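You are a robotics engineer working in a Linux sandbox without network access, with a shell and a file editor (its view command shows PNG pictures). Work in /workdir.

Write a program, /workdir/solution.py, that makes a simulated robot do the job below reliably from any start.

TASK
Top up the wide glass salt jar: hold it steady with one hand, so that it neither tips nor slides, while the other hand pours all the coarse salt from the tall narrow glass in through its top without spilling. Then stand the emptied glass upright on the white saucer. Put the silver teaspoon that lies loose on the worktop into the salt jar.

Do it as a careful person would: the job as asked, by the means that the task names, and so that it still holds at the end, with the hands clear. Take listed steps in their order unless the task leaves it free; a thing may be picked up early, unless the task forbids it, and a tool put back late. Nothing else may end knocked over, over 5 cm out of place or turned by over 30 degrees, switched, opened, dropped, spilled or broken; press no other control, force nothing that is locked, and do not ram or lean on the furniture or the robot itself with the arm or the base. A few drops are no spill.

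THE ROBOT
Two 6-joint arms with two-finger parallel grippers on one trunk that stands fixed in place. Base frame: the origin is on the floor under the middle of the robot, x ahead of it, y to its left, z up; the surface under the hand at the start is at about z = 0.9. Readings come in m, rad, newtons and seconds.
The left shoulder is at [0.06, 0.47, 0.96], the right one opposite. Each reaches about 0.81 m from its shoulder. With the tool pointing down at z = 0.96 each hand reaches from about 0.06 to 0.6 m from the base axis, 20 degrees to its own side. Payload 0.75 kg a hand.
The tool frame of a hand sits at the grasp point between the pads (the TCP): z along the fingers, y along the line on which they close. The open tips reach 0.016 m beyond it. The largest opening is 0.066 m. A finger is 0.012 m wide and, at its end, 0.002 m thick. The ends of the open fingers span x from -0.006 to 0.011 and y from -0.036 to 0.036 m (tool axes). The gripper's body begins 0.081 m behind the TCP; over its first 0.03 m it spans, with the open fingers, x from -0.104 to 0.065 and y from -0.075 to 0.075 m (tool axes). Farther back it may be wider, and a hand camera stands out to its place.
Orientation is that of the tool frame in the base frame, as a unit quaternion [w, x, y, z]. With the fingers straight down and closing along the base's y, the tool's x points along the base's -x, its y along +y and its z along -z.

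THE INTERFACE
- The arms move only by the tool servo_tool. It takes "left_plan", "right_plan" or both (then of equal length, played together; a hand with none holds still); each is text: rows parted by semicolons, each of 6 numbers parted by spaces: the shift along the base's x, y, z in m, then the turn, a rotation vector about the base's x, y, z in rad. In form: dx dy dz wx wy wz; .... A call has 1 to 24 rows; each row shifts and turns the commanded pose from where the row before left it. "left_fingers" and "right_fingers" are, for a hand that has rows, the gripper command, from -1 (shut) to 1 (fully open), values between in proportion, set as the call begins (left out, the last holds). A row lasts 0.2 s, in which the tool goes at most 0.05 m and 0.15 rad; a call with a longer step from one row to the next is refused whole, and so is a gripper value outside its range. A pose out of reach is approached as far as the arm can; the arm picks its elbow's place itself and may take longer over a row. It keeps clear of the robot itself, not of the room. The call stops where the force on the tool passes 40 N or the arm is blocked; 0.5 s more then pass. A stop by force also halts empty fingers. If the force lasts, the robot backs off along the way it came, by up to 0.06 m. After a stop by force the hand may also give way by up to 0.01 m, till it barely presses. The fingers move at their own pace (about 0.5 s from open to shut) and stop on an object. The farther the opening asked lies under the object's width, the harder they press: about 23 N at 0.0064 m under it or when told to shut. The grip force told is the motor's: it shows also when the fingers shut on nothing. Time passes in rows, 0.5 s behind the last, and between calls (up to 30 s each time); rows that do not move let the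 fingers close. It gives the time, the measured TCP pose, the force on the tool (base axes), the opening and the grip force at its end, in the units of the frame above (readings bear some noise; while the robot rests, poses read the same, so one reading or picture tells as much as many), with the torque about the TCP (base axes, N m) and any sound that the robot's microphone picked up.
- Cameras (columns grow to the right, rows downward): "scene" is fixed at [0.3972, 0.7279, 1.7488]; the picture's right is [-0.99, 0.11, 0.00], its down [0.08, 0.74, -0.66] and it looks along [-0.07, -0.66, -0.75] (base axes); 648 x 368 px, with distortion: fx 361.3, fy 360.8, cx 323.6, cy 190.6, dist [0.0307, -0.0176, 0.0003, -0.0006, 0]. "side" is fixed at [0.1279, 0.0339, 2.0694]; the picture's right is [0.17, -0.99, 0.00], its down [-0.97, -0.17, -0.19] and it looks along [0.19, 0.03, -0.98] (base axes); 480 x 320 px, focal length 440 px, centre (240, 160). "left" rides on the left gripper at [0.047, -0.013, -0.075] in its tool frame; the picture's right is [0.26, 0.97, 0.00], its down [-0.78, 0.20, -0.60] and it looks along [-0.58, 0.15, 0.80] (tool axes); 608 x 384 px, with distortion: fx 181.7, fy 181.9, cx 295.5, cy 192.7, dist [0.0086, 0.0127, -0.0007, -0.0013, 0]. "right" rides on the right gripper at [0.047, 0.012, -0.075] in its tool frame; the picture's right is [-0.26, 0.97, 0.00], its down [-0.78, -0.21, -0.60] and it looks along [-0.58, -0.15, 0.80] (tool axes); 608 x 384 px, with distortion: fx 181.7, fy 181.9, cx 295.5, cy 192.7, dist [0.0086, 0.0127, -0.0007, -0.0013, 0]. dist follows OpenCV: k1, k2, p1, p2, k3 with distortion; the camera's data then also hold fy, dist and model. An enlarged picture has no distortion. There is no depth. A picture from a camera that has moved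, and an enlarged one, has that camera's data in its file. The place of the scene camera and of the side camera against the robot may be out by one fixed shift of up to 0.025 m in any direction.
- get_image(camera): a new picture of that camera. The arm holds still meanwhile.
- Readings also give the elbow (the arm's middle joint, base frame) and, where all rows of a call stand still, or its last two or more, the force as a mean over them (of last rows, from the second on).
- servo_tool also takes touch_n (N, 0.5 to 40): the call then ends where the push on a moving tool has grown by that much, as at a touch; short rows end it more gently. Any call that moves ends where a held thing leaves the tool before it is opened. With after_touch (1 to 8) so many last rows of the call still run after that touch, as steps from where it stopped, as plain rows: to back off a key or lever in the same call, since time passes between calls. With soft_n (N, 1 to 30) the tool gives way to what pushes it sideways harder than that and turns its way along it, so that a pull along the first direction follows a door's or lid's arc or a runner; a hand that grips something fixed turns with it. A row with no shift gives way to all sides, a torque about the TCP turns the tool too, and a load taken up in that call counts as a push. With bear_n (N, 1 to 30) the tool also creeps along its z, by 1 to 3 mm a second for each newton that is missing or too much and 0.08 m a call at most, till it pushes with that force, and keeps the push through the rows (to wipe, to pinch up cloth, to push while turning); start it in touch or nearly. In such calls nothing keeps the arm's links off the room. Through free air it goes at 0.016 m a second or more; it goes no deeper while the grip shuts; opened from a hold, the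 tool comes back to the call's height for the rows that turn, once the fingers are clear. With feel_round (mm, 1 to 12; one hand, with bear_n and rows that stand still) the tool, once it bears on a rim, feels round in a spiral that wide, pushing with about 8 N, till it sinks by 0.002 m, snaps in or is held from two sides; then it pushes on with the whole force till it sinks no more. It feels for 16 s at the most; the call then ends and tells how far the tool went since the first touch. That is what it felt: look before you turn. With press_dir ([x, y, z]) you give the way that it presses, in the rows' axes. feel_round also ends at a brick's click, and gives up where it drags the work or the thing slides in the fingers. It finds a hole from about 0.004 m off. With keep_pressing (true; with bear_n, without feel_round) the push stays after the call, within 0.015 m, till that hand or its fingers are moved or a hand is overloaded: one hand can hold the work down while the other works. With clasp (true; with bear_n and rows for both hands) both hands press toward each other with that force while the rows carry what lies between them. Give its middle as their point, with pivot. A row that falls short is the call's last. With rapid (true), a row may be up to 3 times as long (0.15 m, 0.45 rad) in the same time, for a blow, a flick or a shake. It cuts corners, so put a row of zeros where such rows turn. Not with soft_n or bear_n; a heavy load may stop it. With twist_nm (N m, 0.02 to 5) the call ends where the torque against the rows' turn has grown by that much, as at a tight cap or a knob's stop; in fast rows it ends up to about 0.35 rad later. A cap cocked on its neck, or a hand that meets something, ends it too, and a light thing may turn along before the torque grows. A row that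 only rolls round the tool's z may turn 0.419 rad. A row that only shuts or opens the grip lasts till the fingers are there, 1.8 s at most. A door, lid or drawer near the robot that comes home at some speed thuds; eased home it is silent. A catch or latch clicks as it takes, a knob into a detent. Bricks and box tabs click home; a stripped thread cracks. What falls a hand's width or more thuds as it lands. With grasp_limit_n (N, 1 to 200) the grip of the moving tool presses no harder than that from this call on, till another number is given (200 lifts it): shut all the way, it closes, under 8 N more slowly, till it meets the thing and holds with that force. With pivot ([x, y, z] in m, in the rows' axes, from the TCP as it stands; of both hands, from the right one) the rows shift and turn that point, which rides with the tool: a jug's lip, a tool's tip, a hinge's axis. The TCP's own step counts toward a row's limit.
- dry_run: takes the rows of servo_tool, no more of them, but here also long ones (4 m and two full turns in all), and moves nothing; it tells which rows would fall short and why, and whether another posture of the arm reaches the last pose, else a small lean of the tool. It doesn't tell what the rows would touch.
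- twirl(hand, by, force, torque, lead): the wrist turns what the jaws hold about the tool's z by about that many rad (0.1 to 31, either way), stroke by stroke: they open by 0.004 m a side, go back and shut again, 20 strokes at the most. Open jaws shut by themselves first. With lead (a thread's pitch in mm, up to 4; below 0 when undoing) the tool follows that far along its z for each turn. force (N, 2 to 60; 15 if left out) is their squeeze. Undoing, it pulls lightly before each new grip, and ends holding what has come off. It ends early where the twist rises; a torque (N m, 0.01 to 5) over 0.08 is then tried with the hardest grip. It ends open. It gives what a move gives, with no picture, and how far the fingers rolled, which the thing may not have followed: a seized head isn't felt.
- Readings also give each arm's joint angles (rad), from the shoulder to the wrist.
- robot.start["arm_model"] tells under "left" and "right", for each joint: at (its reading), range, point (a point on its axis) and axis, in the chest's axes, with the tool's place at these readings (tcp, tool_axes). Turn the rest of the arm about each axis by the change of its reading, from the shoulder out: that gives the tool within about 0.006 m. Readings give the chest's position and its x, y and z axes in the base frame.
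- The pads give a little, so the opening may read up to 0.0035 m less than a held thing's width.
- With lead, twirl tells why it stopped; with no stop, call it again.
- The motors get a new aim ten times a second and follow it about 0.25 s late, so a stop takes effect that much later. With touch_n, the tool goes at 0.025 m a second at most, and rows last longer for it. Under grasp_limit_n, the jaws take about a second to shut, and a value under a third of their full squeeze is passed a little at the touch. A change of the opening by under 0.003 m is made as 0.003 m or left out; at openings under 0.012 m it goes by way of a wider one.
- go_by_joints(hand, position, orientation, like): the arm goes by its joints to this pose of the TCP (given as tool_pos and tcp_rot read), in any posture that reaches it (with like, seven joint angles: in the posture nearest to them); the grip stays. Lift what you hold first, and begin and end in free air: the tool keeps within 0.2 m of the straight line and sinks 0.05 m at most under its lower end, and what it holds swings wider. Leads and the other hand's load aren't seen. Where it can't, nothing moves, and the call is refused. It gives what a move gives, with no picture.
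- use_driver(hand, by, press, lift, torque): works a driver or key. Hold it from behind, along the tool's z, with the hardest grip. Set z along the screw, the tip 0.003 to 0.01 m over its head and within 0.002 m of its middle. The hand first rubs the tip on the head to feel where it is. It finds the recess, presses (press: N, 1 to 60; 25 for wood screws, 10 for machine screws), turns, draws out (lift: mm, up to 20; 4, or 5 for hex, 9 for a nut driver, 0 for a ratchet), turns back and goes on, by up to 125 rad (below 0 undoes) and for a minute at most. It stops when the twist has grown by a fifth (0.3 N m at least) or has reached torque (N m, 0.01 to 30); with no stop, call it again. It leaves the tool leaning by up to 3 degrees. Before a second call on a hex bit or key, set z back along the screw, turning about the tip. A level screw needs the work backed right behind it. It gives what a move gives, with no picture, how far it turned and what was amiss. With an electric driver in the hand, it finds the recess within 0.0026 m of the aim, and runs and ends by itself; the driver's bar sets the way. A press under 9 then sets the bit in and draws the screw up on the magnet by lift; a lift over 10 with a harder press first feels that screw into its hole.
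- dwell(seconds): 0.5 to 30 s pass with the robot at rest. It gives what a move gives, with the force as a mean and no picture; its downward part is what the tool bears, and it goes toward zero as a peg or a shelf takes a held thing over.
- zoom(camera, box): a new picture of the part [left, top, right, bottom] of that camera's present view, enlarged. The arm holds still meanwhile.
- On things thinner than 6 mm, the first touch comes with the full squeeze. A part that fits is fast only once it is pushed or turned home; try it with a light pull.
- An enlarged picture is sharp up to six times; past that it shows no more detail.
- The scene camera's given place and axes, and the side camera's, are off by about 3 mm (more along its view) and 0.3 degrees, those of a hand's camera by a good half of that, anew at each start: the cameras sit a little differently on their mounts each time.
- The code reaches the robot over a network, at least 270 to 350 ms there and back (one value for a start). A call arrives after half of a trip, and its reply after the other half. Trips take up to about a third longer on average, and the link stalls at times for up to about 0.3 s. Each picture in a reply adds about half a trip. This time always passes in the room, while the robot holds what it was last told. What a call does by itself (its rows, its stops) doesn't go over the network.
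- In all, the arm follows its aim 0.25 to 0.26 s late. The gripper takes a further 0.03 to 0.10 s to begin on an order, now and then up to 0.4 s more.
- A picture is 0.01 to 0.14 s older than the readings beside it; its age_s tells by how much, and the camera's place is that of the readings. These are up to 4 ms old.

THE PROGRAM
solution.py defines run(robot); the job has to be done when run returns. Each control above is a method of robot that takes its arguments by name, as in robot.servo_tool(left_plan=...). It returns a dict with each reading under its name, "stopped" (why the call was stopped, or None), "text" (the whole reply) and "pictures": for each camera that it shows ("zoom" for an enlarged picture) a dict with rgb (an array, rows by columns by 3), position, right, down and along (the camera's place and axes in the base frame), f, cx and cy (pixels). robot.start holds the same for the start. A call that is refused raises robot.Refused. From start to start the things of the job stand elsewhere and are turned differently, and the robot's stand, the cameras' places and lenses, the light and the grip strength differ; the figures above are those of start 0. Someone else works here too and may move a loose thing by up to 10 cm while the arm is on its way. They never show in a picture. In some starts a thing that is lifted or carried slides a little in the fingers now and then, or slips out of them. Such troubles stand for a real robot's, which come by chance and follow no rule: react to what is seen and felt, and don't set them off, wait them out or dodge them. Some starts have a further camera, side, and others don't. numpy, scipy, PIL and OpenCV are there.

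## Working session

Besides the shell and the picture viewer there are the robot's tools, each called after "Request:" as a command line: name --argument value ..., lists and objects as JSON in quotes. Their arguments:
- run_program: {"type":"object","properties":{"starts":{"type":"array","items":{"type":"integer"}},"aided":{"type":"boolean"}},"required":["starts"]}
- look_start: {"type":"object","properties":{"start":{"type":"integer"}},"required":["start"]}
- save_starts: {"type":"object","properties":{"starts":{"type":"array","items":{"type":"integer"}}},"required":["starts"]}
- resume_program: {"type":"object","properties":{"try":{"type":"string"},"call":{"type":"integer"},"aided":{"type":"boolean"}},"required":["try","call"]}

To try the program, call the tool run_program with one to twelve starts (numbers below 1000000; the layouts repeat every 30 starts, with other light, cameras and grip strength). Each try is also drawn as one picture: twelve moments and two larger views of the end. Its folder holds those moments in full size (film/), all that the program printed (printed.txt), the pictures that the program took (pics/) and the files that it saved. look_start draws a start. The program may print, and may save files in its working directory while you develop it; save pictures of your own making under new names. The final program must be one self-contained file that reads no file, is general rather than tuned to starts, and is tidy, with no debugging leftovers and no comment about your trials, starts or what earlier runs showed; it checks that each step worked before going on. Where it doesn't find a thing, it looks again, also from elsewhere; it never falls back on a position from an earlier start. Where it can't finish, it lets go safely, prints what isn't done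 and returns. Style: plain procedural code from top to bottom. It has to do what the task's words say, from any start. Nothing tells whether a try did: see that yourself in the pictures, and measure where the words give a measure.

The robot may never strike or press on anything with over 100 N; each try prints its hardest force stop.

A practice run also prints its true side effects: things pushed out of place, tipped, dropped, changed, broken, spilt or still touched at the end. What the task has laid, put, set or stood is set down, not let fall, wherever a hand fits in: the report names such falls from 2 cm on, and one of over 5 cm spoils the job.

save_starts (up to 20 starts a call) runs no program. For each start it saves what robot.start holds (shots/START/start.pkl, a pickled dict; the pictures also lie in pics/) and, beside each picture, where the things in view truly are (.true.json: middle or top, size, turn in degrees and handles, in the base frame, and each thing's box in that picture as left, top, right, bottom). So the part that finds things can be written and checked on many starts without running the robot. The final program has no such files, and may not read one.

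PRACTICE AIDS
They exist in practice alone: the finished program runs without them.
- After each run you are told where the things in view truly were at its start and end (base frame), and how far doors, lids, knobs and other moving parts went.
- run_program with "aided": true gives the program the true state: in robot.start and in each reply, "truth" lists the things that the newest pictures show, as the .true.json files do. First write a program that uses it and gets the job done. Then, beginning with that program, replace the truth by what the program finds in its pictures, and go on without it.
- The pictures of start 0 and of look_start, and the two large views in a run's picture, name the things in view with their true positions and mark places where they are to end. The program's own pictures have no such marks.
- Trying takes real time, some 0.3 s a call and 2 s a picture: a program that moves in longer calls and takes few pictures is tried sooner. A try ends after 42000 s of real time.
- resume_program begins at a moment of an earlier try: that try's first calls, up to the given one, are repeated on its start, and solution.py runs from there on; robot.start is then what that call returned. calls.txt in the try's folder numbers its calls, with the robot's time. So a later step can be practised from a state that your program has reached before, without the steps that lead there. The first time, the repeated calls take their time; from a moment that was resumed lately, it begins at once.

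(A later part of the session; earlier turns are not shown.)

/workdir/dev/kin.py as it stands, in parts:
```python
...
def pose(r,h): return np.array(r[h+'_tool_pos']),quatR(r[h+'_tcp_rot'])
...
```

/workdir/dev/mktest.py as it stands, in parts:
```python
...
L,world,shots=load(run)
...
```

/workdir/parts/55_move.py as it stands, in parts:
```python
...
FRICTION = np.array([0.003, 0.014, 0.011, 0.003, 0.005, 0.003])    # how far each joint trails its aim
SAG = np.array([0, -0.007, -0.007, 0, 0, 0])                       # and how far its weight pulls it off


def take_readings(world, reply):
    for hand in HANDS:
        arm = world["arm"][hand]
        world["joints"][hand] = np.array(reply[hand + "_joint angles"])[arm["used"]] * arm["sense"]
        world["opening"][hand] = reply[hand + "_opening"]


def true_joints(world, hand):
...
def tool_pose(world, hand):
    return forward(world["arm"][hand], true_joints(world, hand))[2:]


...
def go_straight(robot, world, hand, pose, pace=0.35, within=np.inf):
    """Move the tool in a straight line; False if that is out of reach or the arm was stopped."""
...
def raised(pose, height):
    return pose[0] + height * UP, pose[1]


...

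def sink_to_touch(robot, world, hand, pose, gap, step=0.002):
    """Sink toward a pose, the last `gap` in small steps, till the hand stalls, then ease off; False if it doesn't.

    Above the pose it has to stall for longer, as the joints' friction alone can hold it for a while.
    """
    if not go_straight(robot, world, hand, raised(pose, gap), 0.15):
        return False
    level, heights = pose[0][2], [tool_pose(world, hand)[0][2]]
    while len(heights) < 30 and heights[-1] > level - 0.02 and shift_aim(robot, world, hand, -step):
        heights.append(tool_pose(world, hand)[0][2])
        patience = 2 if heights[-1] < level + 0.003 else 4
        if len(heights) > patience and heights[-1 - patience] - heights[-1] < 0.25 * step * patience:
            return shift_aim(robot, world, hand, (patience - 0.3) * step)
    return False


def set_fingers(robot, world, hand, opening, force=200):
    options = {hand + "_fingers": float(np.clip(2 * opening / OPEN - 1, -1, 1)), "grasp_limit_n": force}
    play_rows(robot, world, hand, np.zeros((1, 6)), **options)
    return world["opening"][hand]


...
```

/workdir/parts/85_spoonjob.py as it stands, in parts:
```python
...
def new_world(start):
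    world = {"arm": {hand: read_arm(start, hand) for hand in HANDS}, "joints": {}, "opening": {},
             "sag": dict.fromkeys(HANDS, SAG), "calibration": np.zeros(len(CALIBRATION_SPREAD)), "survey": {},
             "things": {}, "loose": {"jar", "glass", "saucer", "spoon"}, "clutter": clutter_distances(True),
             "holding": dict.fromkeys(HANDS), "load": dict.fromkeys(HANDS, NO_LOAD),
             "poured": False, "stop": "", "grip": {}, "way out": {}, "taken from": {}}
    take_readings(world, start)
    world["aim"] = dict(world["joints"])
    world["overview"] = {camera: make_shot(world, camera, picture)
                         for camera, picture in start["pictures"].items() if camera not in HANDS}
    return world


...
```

```bash
cd /workdir; cat parts/80_job*; cat dev/t_sink.py dev/mktest.py dev/sk.py dev/wrap.py
```

```text
# ---------------------------------------------------------------- taking and leaving things

GRIPPED = {"glass": (0.044, 0.062), "spoon": (0.0005, 0.017), "jar": (0.002, 0.018)}    # the fingers' opening


def holds(world, hand, name):
    return world["holding"][hand] == name and GRIPPED[name][0] < world["opening"][hand] < GRIPPED[name][1]


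def held_pose(world, hand):
    """Pose of the thing that a hand has gripped."""
    position, axes = tool_pose(world, hand)
    return position + axes @ world["grip"][hand][0], axes @ world["grip"][hand][1]


def note_grip(world, hand, pose):
    """Note that the thing in a hand is at this pose."""
    position, axes = tool_pose(world, hand)
    grip = (pose[0] - position) @ axes, axes.T @ pose[1]
    world["grip"][hand] = grip
    world["load"][hand] = glass_balls(grip) if world["holding"][hand] == "glass" else spoon_balls(grip)


def come_to(robot, world, hand, name, pose):
    """Bring a hand to a pose close before a thing; False unless the thing is still there."""
    before = world["things"][name]
    if not travel(robot, world, hand, pose):
        return False
    world["way out"][hand] = pose
    shots = look_round(robot, world, [hand])
    return not has_moved(before, world["things"][name]) and close_look(world, shots[0], name)


def grip_thing(robot, world, hand, name):
    """Shut the fingers on the glass or the spoon, which that brings midway between them."""
    set_fingers(robot, world, hand, 0)
    place, axes = world["things"][name]
    across = np.cross(UP, np.cross(tool_pose(world, hand)[1][:, 1], UP))
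    world["holding"][hand] = name
    note_grip(world, hand, (place + across * (across @ (tool_pose(world, hand)[0] - place)), axes))
    if not holds(world, hand, name):
        return False
    world["taken from"][name] = world["things"].pop(name)[0]
    return True


def let_go(robot, world, hand):
    """Open the fingers and draw the hand straight back."""
    name = world["holding"][hand]
    if name:
        set_fingers(robot, world, hand, {"glass": OPEN, "jar": RIM_OPENING, "spoon": 0.024}[name])
    world["holding"][hand], world["load"][hand] = None, NO_LOAD
    if hand in world["way out"]:
        go_straight(robot, world, hand, world["way out"].pop(hand), 0.3)


# ---------------------------------------------------------------- the glass and the jar

def take_glass(robot, world, plan):
    """Grip the standing glass from the side."""
    def grasp(distance):
        return backed_off(tool_for(plan["grip"], *world["things"]["glass"]), distance)

    if plan is None:
        return False
    world["things"]["glass"] = world["things"]["glass"][0], about(2, plan["heading"])
    set_fingers(robot, world, "right", OPEN)
    if not come_to(robot, world, "right", "glass", grasp(STAND_OFF)):
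        return False
    return (go_straight(robot, world, "right", grasp(0.05), within=0.003)
            and close_look(world, snap(robot, world, "right"), "glass")
            and go_straight(robot, world, "right", grasp(0.025), 0.2, 0.0025)
            and go_straight(robot, world, "right", grasp(0), 0.2, 0.003)
            and close_look(world, snap(robot, world, "right"), "glass")
            and settle(robot, world, "right", grasp(0), 0.003)
            and grip_thing(robot, world, "right", "glass"))


def check_grip(robot, world):
    """See how the glass sits in the fingers, for it may slide or swing; return the shot, or None if it is gone."""
    shot = snap(robot, world, "right")
    place, axes = held_pose(world, "right")
    pivot = np.array([0, 0, axes[:, 2] @ (tool_pose(world, "right")[0] - place)])

    def poses(settings):
        swung = axes @ about(1, settings[..., 3]) @ about(0, settings[..., 4])
        return place + (pivot + settings[..., :3]) @ axes.T - swung @ pivot, swung

    def fit(settings, reach):
        return glass_fit(world, shot, poses(settings), reach) - np.linalg.norm(settings * [4, 4, 4, 0.2, 0.2], axis=-1)

    slides = np.arange(-0.024, 0.0241, 0.002)
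    setting, score = best_of(fit, combinations(slides, [0], slides, np.arange(-30, 31, 3) * DEG, [0]),
                             [0.001, 0.0005, 0.001, 0.02, 0.008], 0.004)
    if score > SEEN:
        note_grip(world, "right", poses(setting))
    return shot if holds(world, "right", "glass") else None


def shows_salt(world, shot):
    """Whether the lower part of the held glass is filled with grains, whose edges run in all directions."""
    points = carry_points(held_pose(world, "right"),
                          combinations(np.linspace(-0.02, 0.02, 80), [-0.008], np.linspace(0.013, 0.037, 48))[:, [1, 0, 2]])
    patch = sample(cv2.GaussianBlur(shot["light"], (0, 0), 1), to_pixels(shot, camera_pose(world, shot), points))
    across, along = np.gradient(patch.reshape(80, 48))
    strength, direction = np.tanh(np.hypot(across, along) / 0.015)**2, 2 * np.arctan2(across, along)
    edges, cosine, sine = (cv2.GaussianBlur(strength * part, (0, 0), 6) for part in (1, np.cos(direction), np.sin(direction)))
    return np.percentile(edges - np.hypot(cosine, sine), 20) > 0.5


def carry_glass(robot, world, foot, heading):
    """Carry the glass till its foot is at this place: about upright, unless it is empty and there is no such way."""
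    def postures(settings):
        axes = about(2, settings[..., 3]) @ about(1, settings[..., 4]) @ about(0, settings[..., 5])
        return inverse(world["arm"]["right"], *tool_for(world["grip"]["right"], settings[..., :3], axes))

    world["way out"].pop("right", None)
    lacking = TOP + 0.022 - held_pose(world, "right")[0][2]
    if lacking > 0.004 and not (go_straight(robot, world, "right", raised(tool_pose(world, "right"), lacking), within=0.01)
                                and check_grip(robot, world)):
        return False
    place, axes = held_pose(world, "right")
    path = find_route(world, "right", np.r_[place, Rotation.from_matrix(axes).as_euler("ZYX")], np.r_[foot, heading, 0, 0],
                      postures, np.array([0.08, 0.08, 0.1, 0.3, 0.2, 0]))
    if path is not None:
        arrived = follow(robot, world, "right", path, 0.5)
    else:
        arrived = world["poured"] and travel(robot, world, "right", tool_for(world["grip"]["right"], foot, about(2, heading)))
    return arrived and bool(check_grip(robot, world))


def hold_jar(robot, world):
    """Pinch the jar's rim with the left hand, where that leaves room for the pour."""
    plan = plan_hold(world)
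    if plan is None:
        return False
    offset, axes = plan["hold"][0] - world["things"]["jar"][0], plan["hold"][1]

    def hold(share):
        return off_rim((world["things"]["jar"][0] + offset, axes), share)

    set_fingers(robot, world, "left", RIM_OPENING)
    if not (come_to(robot, world, "left", "jar", hold(1))
            and go_straight(robot, world, "left", hold(0.55), 0.25, 0.003)
            and close_look(world, snap(robot, world, "left"), "jar")
            and go_straight(robot, world, "left", hold(0), 0.2, 0.0025)
            and relax(robot, world, "left")):
        return False
    world["holding"]["left"] = "jar"
    set_fingers(robot, world, "left", 0, force=10)
    return holds(world, "left", "jar") and close_look(world, snap(robot, world, "left"), "jar")


def tip_glass(robot, world):
    """Tip the glass over the jar, aiming anew at each pause, and bring it upright again; True if that emptied it."""
    path, stage, emptied = None, 0, False
    for goal, pace in ((5, 0.5), (7, 0.15), (8, 0.15), (10, 0.25), (10, 0.25)):
        plan = plan_pour(world, stage)
        if plan is None or not holds(world, "left", "jar"):
            break
        path = plan[1]
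        shot = follow(robot, world, "right", path[stage:goal + 1], pace) and check_grip(robot, world)
        if not shot:
            break
        stage = goal
        emptied = emptied or (stage == len(POUR) - 1 and not shows_salt(world, shot))
    if path is not None and holds(world, "right", "glass"):
        tilt = np.arccos(held_pose(world, "right")[1][2, 2])
        follow(robot, world, "right", path[:max(1, np.searchsorted(POUR[:, 0], tilt))][::-1], 0.5)
    return emptied


def pour_salt(robot, world):
    """Take the glass, hold the jar, and pour till the glass is empty."""
    if not (holds(world, "right", "glass") or take_glass(robot, world, plan_grasp(world))):
        return False
    plan = (holds(world, "left", "jar") or hold_jar(robot, world)) and plan_pour(world)
    if not plan:
        return False
    foot = pour_poses(world["things"]["jar"][0], *plan[0][:, None])[0][0]
    if not (carry_glass(robot, world, foot, plan[0][0]) and tip_glass(robot, world)):
        return False
    world["poured"] = True
    let_go(robot, world, "left")
    return True


def bring_glass_over(robot, world, foot):
    """Carry the glass till it hangs over a place to stand; return its heading there, or None."""
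    cost, joints = side_approaches(world, world["grip"]["right"], foot)
    best = (cost + 0.3 * posture_distance(joints, true_joints(world, "right"))).argmin()
    if cost[best] < 40 and carry_glass(robot, world, foot + 0.035 * UP, HEADINGS[best]):
        return HEADINGS[best]


def lower_glass(robot, world, foot, heading):
    """Lower the glass, which hangs over this place, till it stands."""
    pose = tool_for(world["grip"]["right"], foot, about(2, heading))
    return (go_straight(robot, world, "right", raised(pose, 0.025), within=0.0025)
            and sink_to_touch(robot, world, "right", pose, 0.01))


def leave_glass(robot, world, foot, heading):
    """Let go of the standing glass and draw the hand back."""
    world["things"]["glass"] = standing(np.r_[held_pose(world, "right")[0][:2], heading], foot[2])
    world["way out"]["right"] = backed_off(tool_pose(world, "right"), STAND_OFF)
    let_go(robot, world, "right")


def glass_stands(robot, world):
    """Whether the glass just let go shows upright in its place, from where the hand is or else from higher up."""
    position, axes = tool_pose(world, "right")
    return close_look(world, snap(robot, world, "right"), "glass") or (
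        go_straight(robot, world, "right", (position + 0.06 * UP, axes @ about(1, 20 * DEG)))
        and close_look(world, snap(robot, world, "right"), "glass"))


def stand_glass(robot, world):
    """Stand the emptied glass on the saucer."""
    go_to_viewpoint(robot, world, "left", WATCHING)
    if not (holds(world, "right", "glass") or take_glass(robot, world, plan_regrasp(world))):
        return False
    look_round(robot, world, ["left"])
    well = world["things"]["saucer"][0] + SAUCER_WELL * UP
    heading = bring_glass_over(robot, world, well)
    if heading is None or not (still_there(robot, world, "saucer") and lower_glass(robot, world, well, heading)
                               and still_there(robot, world, "saucer")):
        return False
    leave_glass(robot, world, well, heading)
    if not glass_stands(robot, world) or np.linalg.norm(world["things"]["glass"][0] - well) > 0.02:
        return False
    world["loose"] -= {"glass", "saucer"}
    go_to_viewpoint(robot, world, "right", PARKED)
    return True
class P:
    def __init__(s,r): s.r=r; s.Refused=r.Refused; s.last=None; s.sp=None
    def __getattr__(s,n):
        def call(**k):
            r=getattr(s.r,n)(**k); s.last=r
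            if r.get('stopped'): print('  STOP',r['stopped'],k.get('left_fingers'),r['left_contact_force'])
            return r
        return call
_sh=shift_aim
def shift_aim(robot,world,hand,h):
    b=world['joints'][hand]; ok=_sh(robot,world,hand,h); now=world['joints'][hand]
    lead=world['aim'][hand]-world['sag'][hand]-now
    moved,push=-np.diff(forward(world['arm'][hand],np.array([b,now,now+lead-np.clip(lead,-FRICTION,FRICTION)]))[2][:,2])
    print('    z%.1f m%.1f p%.1f f%.0f'%((tool_pose(world,hand)[0][2]-TOP)*1e3,moved*1e3,push*1e3,robot.last['left_contact_force'][2]),np.rint(1e3*(lead+world['sag'][hand]))[[1,2,4]],np.rint(1e3*(now-b))[[1,2,4]])
    return ok
def run(robot):
    robot=P(robot); world=W
    for along,pitch,off in [(a,p,o) for p in (86,75) for a in (-0.022,-0.04) for o in (-0.002,0.002)][:6]:
        grip=spoon_grip(along,(90-pitch)*DEG,np.pi)
        def grasp(h):
            p,R=tool_for(grip,*world['things']['spoon']); return p+h*UP+off*R[:,1],R
        set_fingers(robot,world,'left',0.03)
        a=go_straight(robot,world,'left',grasp(0.02),within=0.0025); b=close_look(world,snap(robot,world,'left'),'spoon'); c=go_straight(robot,world,'left',grasp(0.007),0.15,0.003)
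        print(along,pitch,off,a,b,c,'goal z %.1f'%((grasp(0)[0][2]-TOP)*1e3),'sag',np.rint(1e3*world['sag']['left']),'theta %.2f'%(world['joints']['left'][2]-0.196))
        print(sink_to_touch(robot,world,'left',0.018)); down=tool_pose(world,'left')
        g=set_fingers(robot,world,'left',0)
        go_straight(robot,world,'left',raised(down,0.015))
        go_straight(robot,world,'left',raised(down,0.004),0.15); set_fingers(robot,world,'left',0.03); go_straight(robot,world,'left',raised(down,0.02))
# mktest.py RUN logidx body.py : test program that continues from a log entry
from off import *
import base64,zlib
run,idx,body=sys.argv[1],int(sys.argv[2]),sys.argv[3]
L,world,shots=load(run)
w={k:world[k] for k in ('arm','loose','poured','stop','way out','taken from','survey')}
w.update(L[idx][3]); w['overview']={}
for e in L[:idx+1]:
    if 'time' in e[2]: take_readings(world,e[2])
w['joints']=world['joints']; w['opening']=world['opening']
print('call number',sum(e[0] not in('mark','start') for e in L[:idx+1]), L[idx][0])
txt=src+'\nimport pickle,base64,zlib\nW=pickle.loads(zlib.decompress(base64.b64decode(%r)))\nW["clutter"]=np.full(SPACE.shape[:3],1,np.float32)\n'%base64.b64encode(zlib.compress(pickle.dumps(w))).decode()+open(body).read()
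open('/workdir/solution.py','w').write(txt)
from off import *
for run in sys.argv[1:]:
    L=pickle.load(open(run+'/log.pkl','rb')); world=new_world(L[0][2]); rows=[]
    for i,e in enumerate(L):
        n,k,r,s=e
        if n=='servo_tool':
            h='left' if 'left_plan' in k else 'right'; world['calibration']=s['calibration']
            z0=tool_pose(world,h)[0][2]; take_readings(world,r); z=tool_pose(world,h)[0][2]; arm=world['arm'][h]
            j=world['joints'][h]; lead=s['aim'][h]-s['sag'][h]-j
            push=forward(arm,j)[2][2]-forward(arm,j+lead-np.clip(lead,-FRICTION,FRICTION))[2][2]
            rows.append((k[h+'_plan'].count(';'),'%.1f/%.1f/%.0f'%((z0-z)*1e3,push*1e3,r[h+'_contact_force'][2]),z))
        elif n=='mark' and k['text'].startswith('sink'):
            m=len(rows)-1
            while rows[m][0]==0: m-=1
            print(run[-11:],h[0],'z%.4f'%rows[-1][2],' '.join(x[1] for x in rows[m:]))


# ================= dev wrapper
import pickle, time, traceback
LOG = []
WORLD = []
NO_SIDE = False
_new_world = new_world
def new_world(start):
    if NO_SIDE: start = {**start, 'pictures': {k: v for k, v in start['pictures'].items() if k != 'side'}}
    w = _new_world(start); WORLD.append(w); return w
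def _snapshot():
    if not WORLD: return {}
    w = WORLD[0]
    return {k: (dict(w[k]) if isinstance(w[k], dict) else w[k]) for k in ('calibration', 'aim', 'things', 'sag', 'load', 'grip', 'holding') if k in w}
def mark(*a):
    LOG.append(('mark', {'text': ' '.join(str(x) for x in a)}, {}, _snapshot()))
class Proxy:
    def __init__(self, robot):
        self.robot = robot; self.start = robot.start; self.Refused = robot.Refused
        LOG.append(('start', {}, robot.start, {}))
    def __getattr__(self, name):
        def call(**k):
            r = getattr(self.robot, name)(**k)
            LOG.append((name, k, r, _snapshot()))
            if r.get('stopped') or 'out of reach' in r.get('text', ''): print('  [%d] STOP %s %s' % (len(LOG) - 1, r.get('stopped'), r['text'][:100].replace('\n', ' ')))
            return r
        return call
def _traced(name, show=lambda a, r: r, loud=lambda r: False):
    f = globals()[name]
    def g(*a, **k):
        r = f(*a, **k)
        if name != 'follow' or not r: mark(name, *[x for x in a if isinstance(x, str)], '->', show(a, r))
        if loud(r): print('  [%d] %s' % (len(LOG) - 1, LOG[-1][1]['text']))
        return r
    globals()[name] = g
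for _n in ('take_glass', 'hold_jar', 'come_to', 'carry_glass', 'lower_glass', 'take_spoon', 'sink_to_touch', 'travel', 'close_look', 'tip_glass', 'grip_thing', 'survey', 'pour_salt', 'stand_glass', 'put_spoon', 'still_there', 'follow'):
    _traced(_n, loud=lambda r: not r)
for _n in ('set_fingers', 'shows_salt', 'recover', 'set_spoon_down'):
    _traced(_n)
_traced('search', lambda a, r: '%s %.2f' % (np.round(r[0], 4), r[1]))
_traced('best_of', lambda a, r: '%s %.2f' % (np.round(r[0] * 1000).astype(int), r[1]))
_traced('plan_grasp', lambda a, r: r and '%.1f h%.0f pitch %.0f' % (r['cost'], r['heading'] / DEG, np.arcsin(-r['grip'][1][2, 2]) / DEG), lambda r: r is None)
_traced('plan_hold', lambda a, r: r and '%.1f' % r['cost'], lambda r: r is None)
_traced('plan_pour', lambda a, r: r and str(np.round(r[0] / [DEG, 1, DEG, 0.001])), lambda r: r is None)
_traced('plan_spoon', lambda a, r: r is not None, lambda r: r is None)
_run = run
def run(robot):
    try:
        _run(Proxy(robot))
    except Exception:
        traceback.print_exc()
    mark('end')
    pickle.dump(LOG, open('log.pkl', 'wb'))
```

```bash
cd /workdir; cat runs/018*/printed.txt | head -150; ls runs | tail -30
```

```text
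a-22 p86 o-2 fz6 dz-1.7 dy-0.1 | 7.9 t0 z0.904 | 7.7 t0 z0.923
a-22 p86 o2 fz-4 dz-1.8 dy0.3 | 7.7 t0 z0.904 | 7.7 t1 z0.921
a-40 p86 o-2 fz-6 dz-1.3 dy-0.6 | 9.9 t0 z0.905 | 9.9 t0 z0.922
a-40 p86 o2 fz-2 dz-1.7 dy0.0 | 9.7 t0 z0.904 | 9.7 t0 z0.922
a-22 p75 o-2 fz-0 dz-1.9 dy0.0 | 7.7 t0 z0.904 | 7.7 t1 z0.925
a-22 p75 o2 fz-3 dz-1.7 dy-0.3 | 8.1 t0 z0.904 | 8.1 t10 z0.917
a-40 p75 o-2 fz3 dz-1.7 dy-0.6 | 9.9 t0 z0.904 | 9.9 t0 z0.921
a-40 p75 o2 fz-4 dz-0.6 dy0.1 | 9.9 t0 z0.904 | 9.9 t1 z0.923
a-22 p60 o-2 fz-7 dz6.9 dy-0.7 | 0.0 t0 z0.904 | 0.0 t0 z0.904
a-22 p60 o2 fz7 dz-2.6 dy0.5 | 8.4 t0 z0.904 | 8.4 t1 z0.917
a-40 p60 o-2 fz-1 dz1.5 dy0.0 | 0.0 t0 z0.904 | 0.0 t0 z0.904
a-40 p60 o2 fz6 dz-2.2 dy0.6 | 10.3 t0 z0.904 | 10.3 t1 z0.918
a-22 p86 o-2 fz-1 dz0.8 dy-0.7 | 7.7 t0 z0.904 | 7.7 t1 z0.919
a-22 p86 o2 fz-1 dz-1.2 dy0.0 | 7.7 t0 z0.904 | 7.7 t1 z0.921
a-40 p86 o-2 fz10 dz-1.5 dy-0.5 | 9.9 t0 z0.904 | 9.9 t1 z0.922
a-40 p86 o2 fz-4 dz0.1 dy-0.4 | 9.7 t0 z0.904 | 9.7 t1 z0.919
a-22 p75 o-2 fz0 dz1.0 dy0.0 | 7.7 t0 z0.904 | 7.7 t1 z0.921
a-22 p75 o2 fz-1 dz1.2 dy-0.6 | 7.7 t0 z0.904 | 7.7 t1 z0.922
a-40 p75 o-2 fz5 dz-1.8 dy-0.5 | 10.1 t0 z0.904 | 10.1 t1 z0.922
a-40 p75 o2 fz-3 dz2.8 dy0.8 | 0.0 t0 z0.904 | 0.0 t0 z0.904
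a-22 p60 o-2 fz9 dz-2.1 dy-0.6 | 8.4 t5 z0.905 | 8.1 t10 z0.916
a-22 p60 o2 fz8 dz-2.2 dy-0.1 | 8.4 t0 z0.904 | 8.4 t1 z0.921
a-40 p60 o-2 fz7 dz-2.2 dy-0.6 | 10.6 t0 z0.904 | 10.3 t1 z0.917
a-40 p60 o2 fz-2 dz2.8 dy-0.2 | 0.0 t0 z0.904 | 0.0 t0 z0.904
003_start0
004_start0
004_start13
005_start6
006_start1
007_start1
007_start3
008_start1
008_start19
008_start2
008_start5
009_start1
009_start19
009_start2
009_start27
009_start5
010_start19
011_start19
012_start19
013_start1
014_start1
015_start0
015_start19
015_start2
015_start21
015_start4
015_start8
016_start19
017_start19
018_start19
```

```bash
cd /workdir; cat dev/t_grip.py; ls runs/018_start19; cat runs/016_start19/printed.txt | head -90; cd dev; python3 sk.py ../runs/015_start*
```

```text
class P:
    def __init__(s,r): s.r=r; s.Refused=r.Refused; s.last=None; s.sp=None
    def __getattr__(s,n):
        def call(**k):
            r=getattr(s.r,n)(**k); s.last=r
            if r.get('stopped'): print('  STOP',r['stopped'],k.get('left_fingers'),r['left_contact_force'])
            for t in r.get('truth',[]):
                if t['name']=='long teaspoon': s.sp=t
            return r
        return call
def run(robot):
    robot=P(robot); world=W
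    for along,pitch,off in [(a,p,o) for p in (86,75,60) for a in (-0.022,-0.04) for o in (-0.002,0.002)]*2:
        grip=spoon_grip(along,(90-pitch)*DEG,np.pi)
        def grasp(h):
            p,R=tool_for(grip,*world['things']['spoon']); return p+h*UP+off*R[:,1],R
        set_fingers(robot,world,'left',0.03)
        ok=go_straight(robot,world,'left',grasp(0.02),within=0.0025) and close_look(world,snap(robot,world,'left'),'spoon') and sink_to_touch(robot,world,'left',grasp(0),0.007)
        if not ok: print(along,pitch,off,'approach failed'); go_straight(robot,world,'left',grasp(0.03)); continue
        fz=robot.last['left_contact_force'][2]; down=tool_pose(world,'left')
        g=set_fingers(robot,world,'left',0); t1=robot.sp['tilt']; z1=robot.sp['centre'][2]
        note=(tool_pose(world,'left')[0]-down[0])@down[1][:,1]
        go_straight(robot,world,'left',raised(down,0.015)); take_readings(world,robot.dwell(seconds=2))
        print('a%.0f p%d o%.0f fz%.0f dz%.1f dy%.1f | %.1f t%d z%.3f | %.1f t%d z%.3f'%(along*1e3,pitch,off*1e3,fz,(down[0][2]-grasp(0)[0][2])*1e3,note*1e3,g*1e3,t1,z1,world['opening']['left']*1e3,robot.sp['tilt'],robot.sp['centre'][2]))
        go_straight(robot,world,'left',raised(down,0.004),0.15); set_fingers(robot,world,'left',0.03); go_straight(robot,world,'left',raised(down,0.02))
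        if robot.sp['tilt']>20: print('turned over'); break
calls.txt
film
film.png
pics
printed.txt
solution.py
a-22 p86 o-2 fz8 dy-0.4 | 7.7 t0 z0.904 | 7.7 t0 z0.924
a-22 p86 o2 fz4 dy0.1 | 7.7 t0 z0.904 | 7.7 t1 z0.923
a-40 p86 o-2 fz-3 dy-0.1 | 9.7 t0 z0.904 | 9.7 t0 z0.922
-0.04 86 0.002 approach failed
a-22 p75 o-2 fz9 dy0.1 | 7.9 t0 z0.904 | 7.9 t1 z0.919
a-22 p75 o2 fz-3 dy0.6 | 0.0 t0 z0.904 | 0.0 t0 z0.904
a-40 p75 o-2 fz5 dy-0.4 | 9.9 t0 z0.904 | 9.9 t0 z0.918
a-40 p75 o2 fz-5 dy0.3 | 0.0 t0 z0.904 | 0.0 t0 z0.904
a-22 p60 o-2 fz10 dy-0.3 | 8.4 t0 z0.904 | 8.1 t0 z0.916
a-22 p60 o2 fz-2 dy-0.4 | 0.0 t0 z0.904 | 0.0 t0 z0.904
a-40 p60 o-2 fz8 dy-0.4 | 10.6 t0 z0.904 | 10.3 t1 z0.917
-0.04 60 0.002 approach failed
a-22 p94 o-2 fz4 dy0.0 | 9.5 t0 z0.904 | 9.5 t0 z0.922
a-22 p94 o2 fz1 dy0.0 | 9.5 t3 z0.906 | 9.2 t3 z0.921
a-40 p94 o-2 fz-3 dy-0.5 | 11.7 t3 z0.907 | 11.7 t3 z0.926
a-40 p94 o2 fz-5 dy-0.1 | 0.0 t0 z0.904 | 0.0 t0 z0.904
a-22 p105 o-2 fz-2 dy-0.3 | 9.5 t2 z0.905 | 9.5 t2 z0.921
a-22 p105 o2 fz7 dy0.4 | 8.6 t3 z0.906 | 8.6 t3 z0.924
a-40 p105 o-2 fz-5 dy-0.2 | 10.6 t8 z0.905 | 0.0 t0 z0.904
  STOP stopped in row 1 (left hand): the held thing left the tool; the commanded pose is now the measured one None [4.3, -4.4, 2.4]
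-0.04 105 0.002 approach failed
/015_start0 r z0.9568 10.2/1.9/5 2.1/0.6/5 1.5/1.7/5 2.4/1.2/5 3.3/0.1/5 2.3/-0.0/4 0.6/0.9/6 -0.9/2.7/7 1.2/2.8/7 0.7/4.1/8 -1.0/6.4/9 -0.1/1.9/1
/015_start0 l z0.9158 3.5/0.1/0 0.0/1.5/3 2.2/1.7/6 3.0/0.1/6 0.6/0.9/5 0.6/1.6/9 0.0/2.9/13 0.6/3.6/18 0.0/1.6/10
015_start19 r z0.9724 9.8/5.3/8 -0.3/2.9/11 0.7/4.3/12 1.2/4.9/14 -0.3/7.0/17 0.0/3.0/10
015_start19 l z0.9181 12.1/0.7/7 2.5/0.3/6 1.4/0.5/7 2.6/0.3/7 1.9/0.4/7 0.5/1.2/13 -0.9/4.0/18 -0.0/0.4/11
015_start19 l z0.9166 0.7/4.2/-4 1.1/0.1/-0 0.6/0.2/5 1.2/0.2/7 3.8/0.1/6 1.8/0.1/6 2.1/0.1/5 1.5/0.1/6 0.6/0.1/11 0.0/0.5/14 0.2/1.2/16 0.1/3.0/18 -0.5/5.0/18 -0.1/3.1/7
/015_start2 r z0.9827 16.5/1.1/4 2.5/0.0/4 1.6/0.0/4 1.2/0.6/4 1.7/1.2/3 3.5/0.2/5 0.5/0.7/5 0.8/1.8/7 -0.3/3.9/9 0.1/1.3/5
/015_start2 l z0.9175 12.9/1.6/5 1.6/0.5/5 2.5/-0.0/5 1.5/0.9/5 2.0/1.1/5 0.6/2.1/12 0.0/3.8/17 0.0/1.4/8
015_start21 r z0.9582 16.1/-0.1/4 1.7/0.2/4 1.7/0.5/5 2.2/0.3/4 1.8/1.0/3 1.4/1.5/5 1.3/2.2/6 -0.4/4.0/10 0.7/0.3/4
015_start21 l z0.9172 14.5/-0.0/7 2.4/-0.0/5 1.5/0.1/7 2.0/0.7/6 0.9/1.2/12 -0.0/3.2/17 -1.0/1.5/10
/015_start4 r z0.9575 15.6/0.3/5 1.7/0.3/4 2.6/0.0/4 2.2/0.2/4 2.0/0.1/4 1.5/0.0/5 2.0/0.2/6 0.0/1.6/11 0.0/3.4/14 0.0/0.6/9
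/015_start4 l z0.9183 14.9/0.5/6 2.2/-0.1/7 1.7/0.2/7 2.6/-0.1/6 1.7/0.1/7 0.2/1.6/14 -0.1/3.7/19 0.3/0.7/10
/015_start8 r z0.9582 12.6/1.1/4 1.9/-0.0/6 1.7/0.1/4 2.1/-0.0/4 2.0/-0.1/4 3.2/-0.5/4 1.3/-0.3/5 0.0/1.3/7 0.6/2.6/9 0.0/0.3/4
/015_start8 l z0.9185 13.3/1.5/6 2.4/0.0/6 1.8/0.3/8 2.0/0.3/7 1.3/0.7/7 1.2/1.4/10 0.0/3.4/17 -0.8/1.3/8
```

```bash
cd /workdir; python3 - <<'E'
import re
p='parts/55_move.py'; s=open(p).read()
a=s.index('def sink_to_touch'); b=s.index('def set_fingers')
s=s[:a]+'''def sink_to_touch(robot, world, hand, pose, gap, step=0.002):
    """Sink toward a pose, the last `gap` in small steps, till the hand touches down; False if it doesn't.

    It has touched when it stalls with more push than the joints' friction takes up; it then eases off.
    """
    if not go_straight(robot, world, hand, raised(pose, gap), 0.15):
        return False
    heights = [tool_pose(world, hand)[0][2]]
    while len(heights) < 30 and heights[-1] > pose[0][2] - 0.02 and shift_aim(robot, world, hand, -step):
        heights.append(tool_pose(world, hand)[0][2])
        if len(heights) > 2 and heights[-3] - heights[-1] < 0.6 * step and world["push"][hand] > TOUCH:
            return shift_aim(robot, world, hand, 1.7 * step)
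    return False


'''+s[b:]
s=s.replace('''        world["opening"][hand] = reply[hand + "_opening"]
''','''        world["opening"][hand] = reply[hand + "_opening"]
        world["push"][hand] = reply[hand + "_contact_force"][2]
''')
s=s.replace('''# and how far its weight pulls it off
''','''# and how far its weight pulls it off
TOUCH = 12                                                         # newtons of push that friction does not explain
''')
open(p,'w').write(s)
p='parts/85_spoonjob.py'; s=open(p).read()
s=s.replace('"joints": {}, "opening": {},','"joints": {}, "opening": {}, "push": {},')
open(p,'w').write(s)
E
sed -i "s/w\['opening'\]=world\['opening'\]/w['opening']=world['opening']; w['push']={}/" dev/mktest.py
cat dev/off.py; cat dev/fake.py | head -80
sed -i "s/    robot=P(robot); world=W/    robot=P(robot); world=W; ROB.append(robot)/" dev/t_grip.py
cat >> dev/t_grip.py <<'E'
ROB=[]
_sh=shift_aim
def shift_aim(robot,world,hand,h):
    z=tool_pose(world,hand)[0][2]; ok=_sh(robot,world,hand,h)
    print('%.1f/%.0f'%((z-tool_pose(world,hand)[0][2])*1e3,world['push'][hand]),end=' ')
    return ok
E
```

```text
import pickle, sys, glob, time
sys.path.insert(0,'/workdir')
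src=''.join(open(f).read() for f in sorted(glob.glob('/workdir/parts/*.py')))
open('/tmp/parts_all.py','w').write(src)
exec(compile(src,'/tmp/parts_all.py','exec'))
from montage import montage
np.set_printoptions(precision=2,suppress=True,linewidth=200)
NAMES={'salt jar':'jar','beer glass':'glass','saucer':'saucer','long teaspoon':'spoon'}
class R_: pass
def load(run):
    if not run.startswith('/'): run='/workdir/runs/'+run.split('/')[-1]
    L=pickle.load(open(run+'/log.pkl','rb'))
    world=new_world(L[0][2])
    shots={}; T={}
    for i,e in enumerate(L):
        n,k,r=e[:3]
        if 'time' in r: take_readings(world,r)
        T={**T,**{NAMES[t['name']]:t for t in r.get('truth',[]) if t['name'] in NAMES}}
        for c,p in r.get('pictures',{}).items():
            s=make_shot(world,k.get('camera',c),p); s['rgb']=np.asarray(p['rgb']); s['zoomed']=c=='zoom'; s['truth']=T; s['snap']=e[3]; s['index']=i
            shots[i if i else c]=s
    if 'calibration' in L[-1][3]: world['calibration']=L[-1][3]['calibration']
    return L,world,shots
def ring(c,r,z,n=48):
    return np.r_[c[:2],0]+r*heading_vector(np.arange(n)*2*np.pi/n)+z*UP
def dots(im,shot,pose,P,col,sc):
    for u in to_pixels(shot,pose,np.asarray(P)):
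        if u[0]>-100: cv2.circle(im,tuple(np.rint(((u+0.5)*sc-0.5)*16).astype(int)),12,col,-1,cv2.LINE_AA,4)
def canvas(shot,sc=1,gam=0.7):
    im=np.ascontiguousarray((255*(shot['rgb'][...,::-1]/255.)**gam).astype(np.uint8))
    return cv2.resize(im,None,fx=sc,fy=sc,interpolation=cv2.INTER_CUBIC)
def overlay(world,shot,sc=1,gam=0.7):
    im=canvas(shot,sc,gam); pose=camera_pose(world,shot)
    for k,t in shot['truth'].items():
        c=np.array(t['centre'])
        if k=='jar': P=np.vstack([ring(c,0.061,c[2]+0.06),ring(c,0.063,c[2]-0.059)])
        if k=='glass': P=np.vstack([ring(c,0.031,c[2]+0.0625,24),ring(c,0.026,c[2]-0.0625,24)])
        if k=='saucer': P=ring(c,0.062,c[2]+0.007)
        if k=='spoon': P=c+np.linspace(-0.0675,0.0675,10)[:,None]*heading_vector(np.array(t['yaw']*DEG))
        dots(im,shot,pose,P,(0,0,255),sc)
    for h in HANDS:
        _,_,p,R=forward(world['arm'][h],shot['joints'][h]+world['calibration'][OFFSETS[h]]); g=shot['opening'][h]/2+0.001
        dots(im,shot,pose,carry_points((p,R),np.array([[x,s*g,0.016] for x in (-0.004,0.007) for s in (-1,1)])),(0,255,0),sc)
    return im
# offline kinematic stand-in: runs the job's flow with true places, no pictures
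import off
from off import *
from layouts import layout
import json
st=pickle.load(open('/workdir/shots/0/start.pkl','rb'))
CL=np.load('/workdir/dev/clutter_1.npy')
def stand(s):
    for f in glob.glob(f'/workdir/shots/{s}/pics/*.true.json'):
        for t in json.load(open(f))['things']:
            if t['name']=='washer programme dial': return np.rint((np.array(t['centre'][:2])-[0.192,0.641])*100).astype(int)
class Robot:
    class Refused(Exception): pass
LOGS=[]
def aim_along(robot,world,hand,aims):
    aims=np.array(aims); world['aim'][hand]=aims[-1]; world['joints'][hand]=world['target']
    return True
def lead_through(robot,world,hand,path,pace,boldness):
    dense=np.concatenate([a+np.linspace(0,1,5)[1:,None]*(b-a) for a,b in zip(path,path[1:])])
    length=np.maximum(rows_needed(steps_between(world["arm"][hand],path)),np.abs(np.diff(path,axis=0)).max(1)/0.2).sum()
    w=without(world,'glass') if hand=='right' and 'glass' in world['loose'] else world
    gap=clearance(w,hand,dense,world['opening'][hand],world['load'][hand],touching=['worktop']+(['jar'] if hand=='left' and not world['holding']['left']=='spoon' else [])+(['saucer'] if hand=='right' else [])).min()
    m=world['stat']; m['rows']+=length/pace+5; m['gap']=min(m['gap'],(gap,world['phase'])); m['theta '+hand]=min(m.get('theta '+hand,9),dense[:,2].min()-0.196)
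    if hand=='right' and world['holding']['right'] and world['phase']=='carry_glass':
        ax=forward(world['arm'][hand],dense)[3]@world['grip']['right'][1]; m['tilt']=max(m['tilt'],np.arccos(ax[:,2,2].min())/DEG)
    world['joints'][hand]=path[-1]; world['aim'][hand]=path[-1]+SAG; return True
def set_fingers(robot,world,hand,opening,force=200):
    world['opening'][hand]=opening if opening else (0.054 if hand=='right' else 0.01); return world['opening'][hand]
def sink_to_touch(robot,world,hand,pose,gap):
    return off.go_straight(robot,world,hand,pose)
for n,f in dict(lead_through=lead_through,set_fingers=set_fingers,sink_to_touch=sink_to_touch,relax=lambda *a:True,snap=lambda *a:{'x':1},look_round=lambda *a:[None],
    close_look=lambda *a:True,check_grip=lambda *a:{'x':1},shows=lambda *a:True,shows_salt=lambda *a:False,picture_worktop=lambda *a:{},find_things=lambda *a:None).items(): setattr(off,n,f)
def traced(name,show=None):
    f=getattr(off,name)
    def g(*a,**k):
        w=[x for x in a if isinstance(x,dict) and 'arm' in x][0]; old=w['phase']
        if name in('carry_glass','tip_glass','hold_jar','take_glass','take_spoon','lower_glass','lay_spoon_in'): w['phase']=name
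        r=f(*a,**k); w['phase']=old
        if r is None or r is False: LOGS.append(name+'!')
        elif show and show(a,r): LOGS.append(show(a,r))
        return r
    setattr(off,name,g)
for n in ('carry_glass','tip_glass','hold_jar','take_glass','take_spoon','lower_glass','travel','lay_spoon_in','follow','set_spoon_down'): traced(n)
traced('plan_grasp',lambda a,r:'g%.0f h%.0f p%.0f'%(r['cost'],r['heading']/DEG,np.arcsin(-r['grip'][1][2,2])/DEG))
traced('plan_pour',lambda a,r:len(a)==1 and 'way%s'%np.rint(r[0]/[DEG,1,DEG,0.001]).astype(int).tolist())
traced('plan_spoon',lambda a,r:'sp a%.0f p%.0f in%.0f'%(-1e3*r[0]@r[1][:,0],np.arctan2(-r[1][2,2],r[1][2,0])/DEG,best_way_in(a[0],r)[0]))
def mkworld(s,T=None):
    w=new_world(st); T=T or layout(s)
    w['things']={k:standing(np.r_[v[:2],v[2] if len(v)>2 else 0]) for k,v in T.items()}
    w['clutter']=clutter_distances(ndimage.shift(CL,np.r_[stand(s),0],order=0,mode='nearest'))
    w['stat']={'rows':0,'gap':(1,''),'tilt':0}; w['phase']=''
    for h in HANDS: w['joints'][h]=inverse(w['arm'][h],np.array(PARKED[0])*[1,1 if h=='left' else -1,1],tool_axes(*(np.array(PARKED[1])*[1 if h=='left' else -1,1,1]*DEG)))
    return w
def job(w,steps=None):
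    LOGS.clear(); ok=True
    for step,needs in steps or ((off.pour_salt,()),(off.stand_glass,()),(off.put_spoon,())):
        if not off.carry_out(Robot,w,step,needs): ok=False; break
    m=w['stat']
    return ok,'%s rows %d gap %.0f %s tilt %.0f thL %.2f thR %.2f | %s'%('OK ' if ok else 'BAD',m['rows'],m['gap'][0]*1e3,m['gap'][1][:9],m['tilt'],m.get('theta left',9),m.get('theta right',9),' '.join(LOGS)[:200])
if __name__=='__main__':
    for s in map(int,sys.argv[1:]):
        t=time.time(); print(s,job(mkworld(s))[1],'%.0fs'%(time.time()-t),flush=True)
```

```bash
cd /workdir/dev; python3 mktest.py 015_start19 247 t_grip.py
```

```text
call number 146 servo_tool
```

Request:
resume_program --try "015_start19" --call 146 --aided true

```text
start 19: the program ran to its end; ended at 1061 s after 534 calls; force stops 0; side effects: none; picture: runs/019_start19/film.png
truly, at the start (base frame, m): salt jar middle [0.534, -0.089, 0.959], turned 86.0 degrees; beer glass middle [0.547, -0.208, 0.963], turned 1.0 degrees; saucer middle [0.355, -0.179, 0.907], turned -2.0 degrees; long teaspoon middle [0.323, 0.219, 0.904], turned 106.0 degrees; dishwasher start button middle [0.288, -0.409, 0.783], slid to -0.0 (shut 0.0, open 0.002); washer extra rinse button middle [0.25, 0.462, 0.776], slid to -0.0 (shut 0.0, open 0.002); washer temperature button middle [0.25, 0.496, 0.776], slid to -0.0 (shut 0.0, open 0.002); washer spin speed button middle [0.25, 0.428, 0.776], slid to -0.0 (shut 0.0, open 0.002); washer programme dial middle [0.242, 0.59, 0.793], turned to 0.0 degrees (shut 0.0, open 270.0); washer start button middle [0.25, 0.333, 0.776], slid to -0.0 (shut 0.0, open 0.002); dishwasher delay button middle [0.288, -0.274, 0.783], slid to -0.0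 (shut 0.0, open 0.002)
truly, at the end (base frame, m): salt jar middle [0.535, -0.089, 0.959], turned 87.0 degrees; beer glass middle [0.358, -0.185, 0.969], turned 98.0 degrees; saucer middle [0.355, -0.179, 0.907], turned -2.0 degrees; long teaspoon middle [0.35, 0.149, 0.904], turned -3.0 degrees; dishwasher power button middle [0.288, 0.063, 0.783], slid to -0.0 (shut 0.0, open 0.002); dishwasher eco button middle [0.288, 0.019, 0.783], slid to -0.0 (shut 0.0, open 0.002); dishwasher auto button middle [0.288, -0.013, 0.783], slid to -0.0 (shut 0.0, open 0.002); dishwasher intensive button middle [0.288, -0.045, 0.783], slid to -0.0 (shut 0.0, open 0.002); dishwasher quick button middle [0.288, -0.077, 0.783], slid to -0.0 (shut 0.0, open 0.002); dishwasher delay button middle [0.288, -0.274, 0.783], slid to -0.0 (shut 0.0, open 0.002); dishwasher half load button middle [0.288, -0.311, 0.783], slid to -0.0 (shut 0.0, open 0.002); dishwasher start button middle [0.288, -0.409, 0.783], slid to -0.0 (shut 0.0, open 0.002); bottle drawer middle [0.406, 0.191, 0.519], slid to 0.0 (shut 0.0, open 0.4)
truly, parts that move: dishwasher start button slides from 0 (shut) to 2 (open) mm: -0 at the start, -0 to -0 on the way, -0 at the end; washer extra rinse button slides from 0 (shut) to 2 (open) mm: -0 at the start, -0 to -0 on the way, -0 at the end; washer temperature button slides from 0 (shut) to 2 (open) mm: -0 at the start, -0 to -0 on the way, -0 at the end; washer spin speed button slides from 0 (shut) to 2 (open) mm: -0 at the start, -0 to -0 on the way, -0 at the end; washer programme dial turns from 0 (shut) to 270 (open) degrees: 0 at the start, 0 to 0 on the way, 0 at the end; washer start button slides from 0 (shut) to 2 (open) mm: -0 at the start, -0 to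 -0 on the way, -0 at the end; dishwasher delay button slides from 0 (shut) to 2 (open) mm: -0 at the start, -0 to -0 on the way, -0 at the end; dishwasher eco button slides from 0 (shut) to 2 (open) mm: -0 at the start, -0 to -0 on the way, -0 at the end
5/6 0.4/7 0.2/9 -0.2/9 0.1/11 -0.8/12 0.0/6 a-22 p75 o2 fz6 dz-1.5 dy-0.5 | 7.9 t0 z0.904 | 7.7 t0 z0.923
2.6/3 0.6/3 1.5/3 1.1/3 -0.7/3 2.1/3 0.5/4 1.0/10 -0.7/10 0.1/12 -0.1/6 a-40 p75 o-2 fz6 dz-1.6 dy-0.2 | 10.1 t0 z0.904 | 10.1 t1 z0.923
0.3/2 2.6/2 1.1/2 1.5/1 0.6/2 0.5/4 0.5/8 -0.1/10 -0.0/11 0.6/12 -0.7/3 a-40 p75 o2 fz3 dz-1.9 dy-0.0 | 9.9 t0 z0.904 | 9.9 t1 z0.916
0.0/2 0.7/3 1.7/2 0.3/3 1.0/3 0.7/3 1.0/4 0.8/6 0.0/5 1.0/5 1.2/8 -0.2/13 -1.0/9 a-22 p60 o-2 fz9 dz-1.8 dy-0.2 | 8.1 t0 z0.904 | 8.1 t1 z0.925
1.4/-0 0.7/-0 -0.4/1 1.0/2 0.1/1 0.1/5 0.4/5 0.1/7 -0.5/9 0.1/12 0.0/6 a-22 p60 o2 fz6 dz-2.5 dy-0.1 | 8.1 t0 z0.904 | 8.1 t1 z0.921
-0.0/1 1.2/1 0.0/2 2.0/1 0.1/2 0.7/2 0.1/0 0.0/2 0.6/4 0.0/6 1.5/4 1.7/6 1.3/4 0.9/9 -0.2/12 -0.2/13 0.4/9 a-40 p60 o-2 fz9 dz-2.5 dy-0.0 | 10.1 t0 z0.904 | 10.1 t12 z0.917
0.7/-2 1.0/0 -0.7/1 1.3/0 0.0/2 1.9/3 -0.2/3 0.6/7 -0.6/10 0.1/11 -0.0/13 0.5/7 a-40 p60 o2 fz7 dz-2.6 dy-0.4 | 10.3 t0 z0.904 | 10.1 t1 z0.920
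2.5/5 1.2/6 2.9/8 -0.0/13 0.1/16 -0.0/9 a-22 p86 o-2 fz9 dz-1.2 dy-0.6 | 7.7 t0 z0.904 | 7.7 t1 z0.918
1.2/0 2.0/1 1.4/1 0.4/2 0.5/4 0.6/4 -1.0/7 0.6/9 -0.0/10 0.1/13 -1.0/5 a-22 p86 o2 fz5 dz-0.6 dy-0.5 | 7.7 t0 z0.904 | 7.7 t1 z0.921
-0.0/1 1.1/2 0.5/2 1.4/2 1.1/2 0.6/3 0.8/4 1.4/4 0.6/5 0.3/9 0.6/10 -0.4/13 0.6/6 a-40 p86 o-2 fz6 dz-1.7 dy0.4 | 9.9 t0 z0.904 | 9.9 t1 z0.921
-0.1/1 0.8/1 0.5/2 1.4/2 1.1/2 -0.1/3 1.1/3 0.6/8 -0.2/10 0.2/12 -0.4/14 0.3/10 a-40 p86 o2 fz10 dz-0.7 dy-0.3 | 9.7 t0 z0.904 | 9.7 t1 z0.922
1.6/7 1.6/6 2.1/6 2.5/7 0.2/15 -1.1/16 0.6/10 a-22 p75 o-2 fz10 dz-1.6 dy0.7 | 7.9 t0 z0.904 | 7.9 t3 z0.917
0.7/1 0.5/1 0.4/1 2.0/2 -0.2/2 1.1/4 0.1/3 0.5/6 -0.5/10 0.6/11 0.3/14 -0.9/7 a-22 p75 o2 fz7 dz-1.0 dy-0.9 | 8.1 t0 z0.904 | 7.9 t1 z0.922
0.2/4 1.1/4 0.8/6 1.6/4 -0.1/6 2.5/6 1.5/6 1.1/10 -0.2/14 0.6/10 a-40 p75 o-2 fz10 dz-1.9 dy-0.6 | 9.9 t0 z0.904 | 9.9 t1 z0.922
0.5/1 0.2/0 1.3/2 0.5/2 0.8/3 1.1/3 0.7/4 0.5/4 0.6/10 0.1/13 0.6/5 a-40 p75 o2 fz5 dz-2.1 dy-0.2 | 9.9 t0 z0.904 | 9.9 t1 z0.919
2.2/7 1.7/6 1.9/6 2.1/7 -0.2/11 0.3/13 -0.2/7 a-22 p60 o-2 fz7 dz-1.9 dy-1.5 | 8.1 t0 z0.904 | 8.1 t1 z0.919
0.0/-0 1.0/0 1.1/2 0.4/2 0.4/2 0.0/4 1.7/4 0.5/5 0.2/8 0.2/12 -0.2/6 a-22 p60 o2 fz6 dz-2.0 dy-0.7 | 8.1 t0 z0.904 | 8.1 t10 z0.916
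2.6/7 1.2/6 2.1/7 2.4/6 2.0/7 0.0/11 0.1/15 0.0/10 a-40 p60 o-2 fz10 dz-2.3 dy-0.7 | 10.3 t0 z0.904 | 10.3 t1 z0.920
0.3/1 0.6/1 0.3/2 1.3/2 0.3/3 0.5/4 0.1/4 0.2/7 1.8/8 -0.3/11 0.4/15 -0.2/9 a-40 p60 o2 fz9 dz-1.6 dy-1.4 | 10.1 t0 z0.904 | 10.1 t1 z0.922
```

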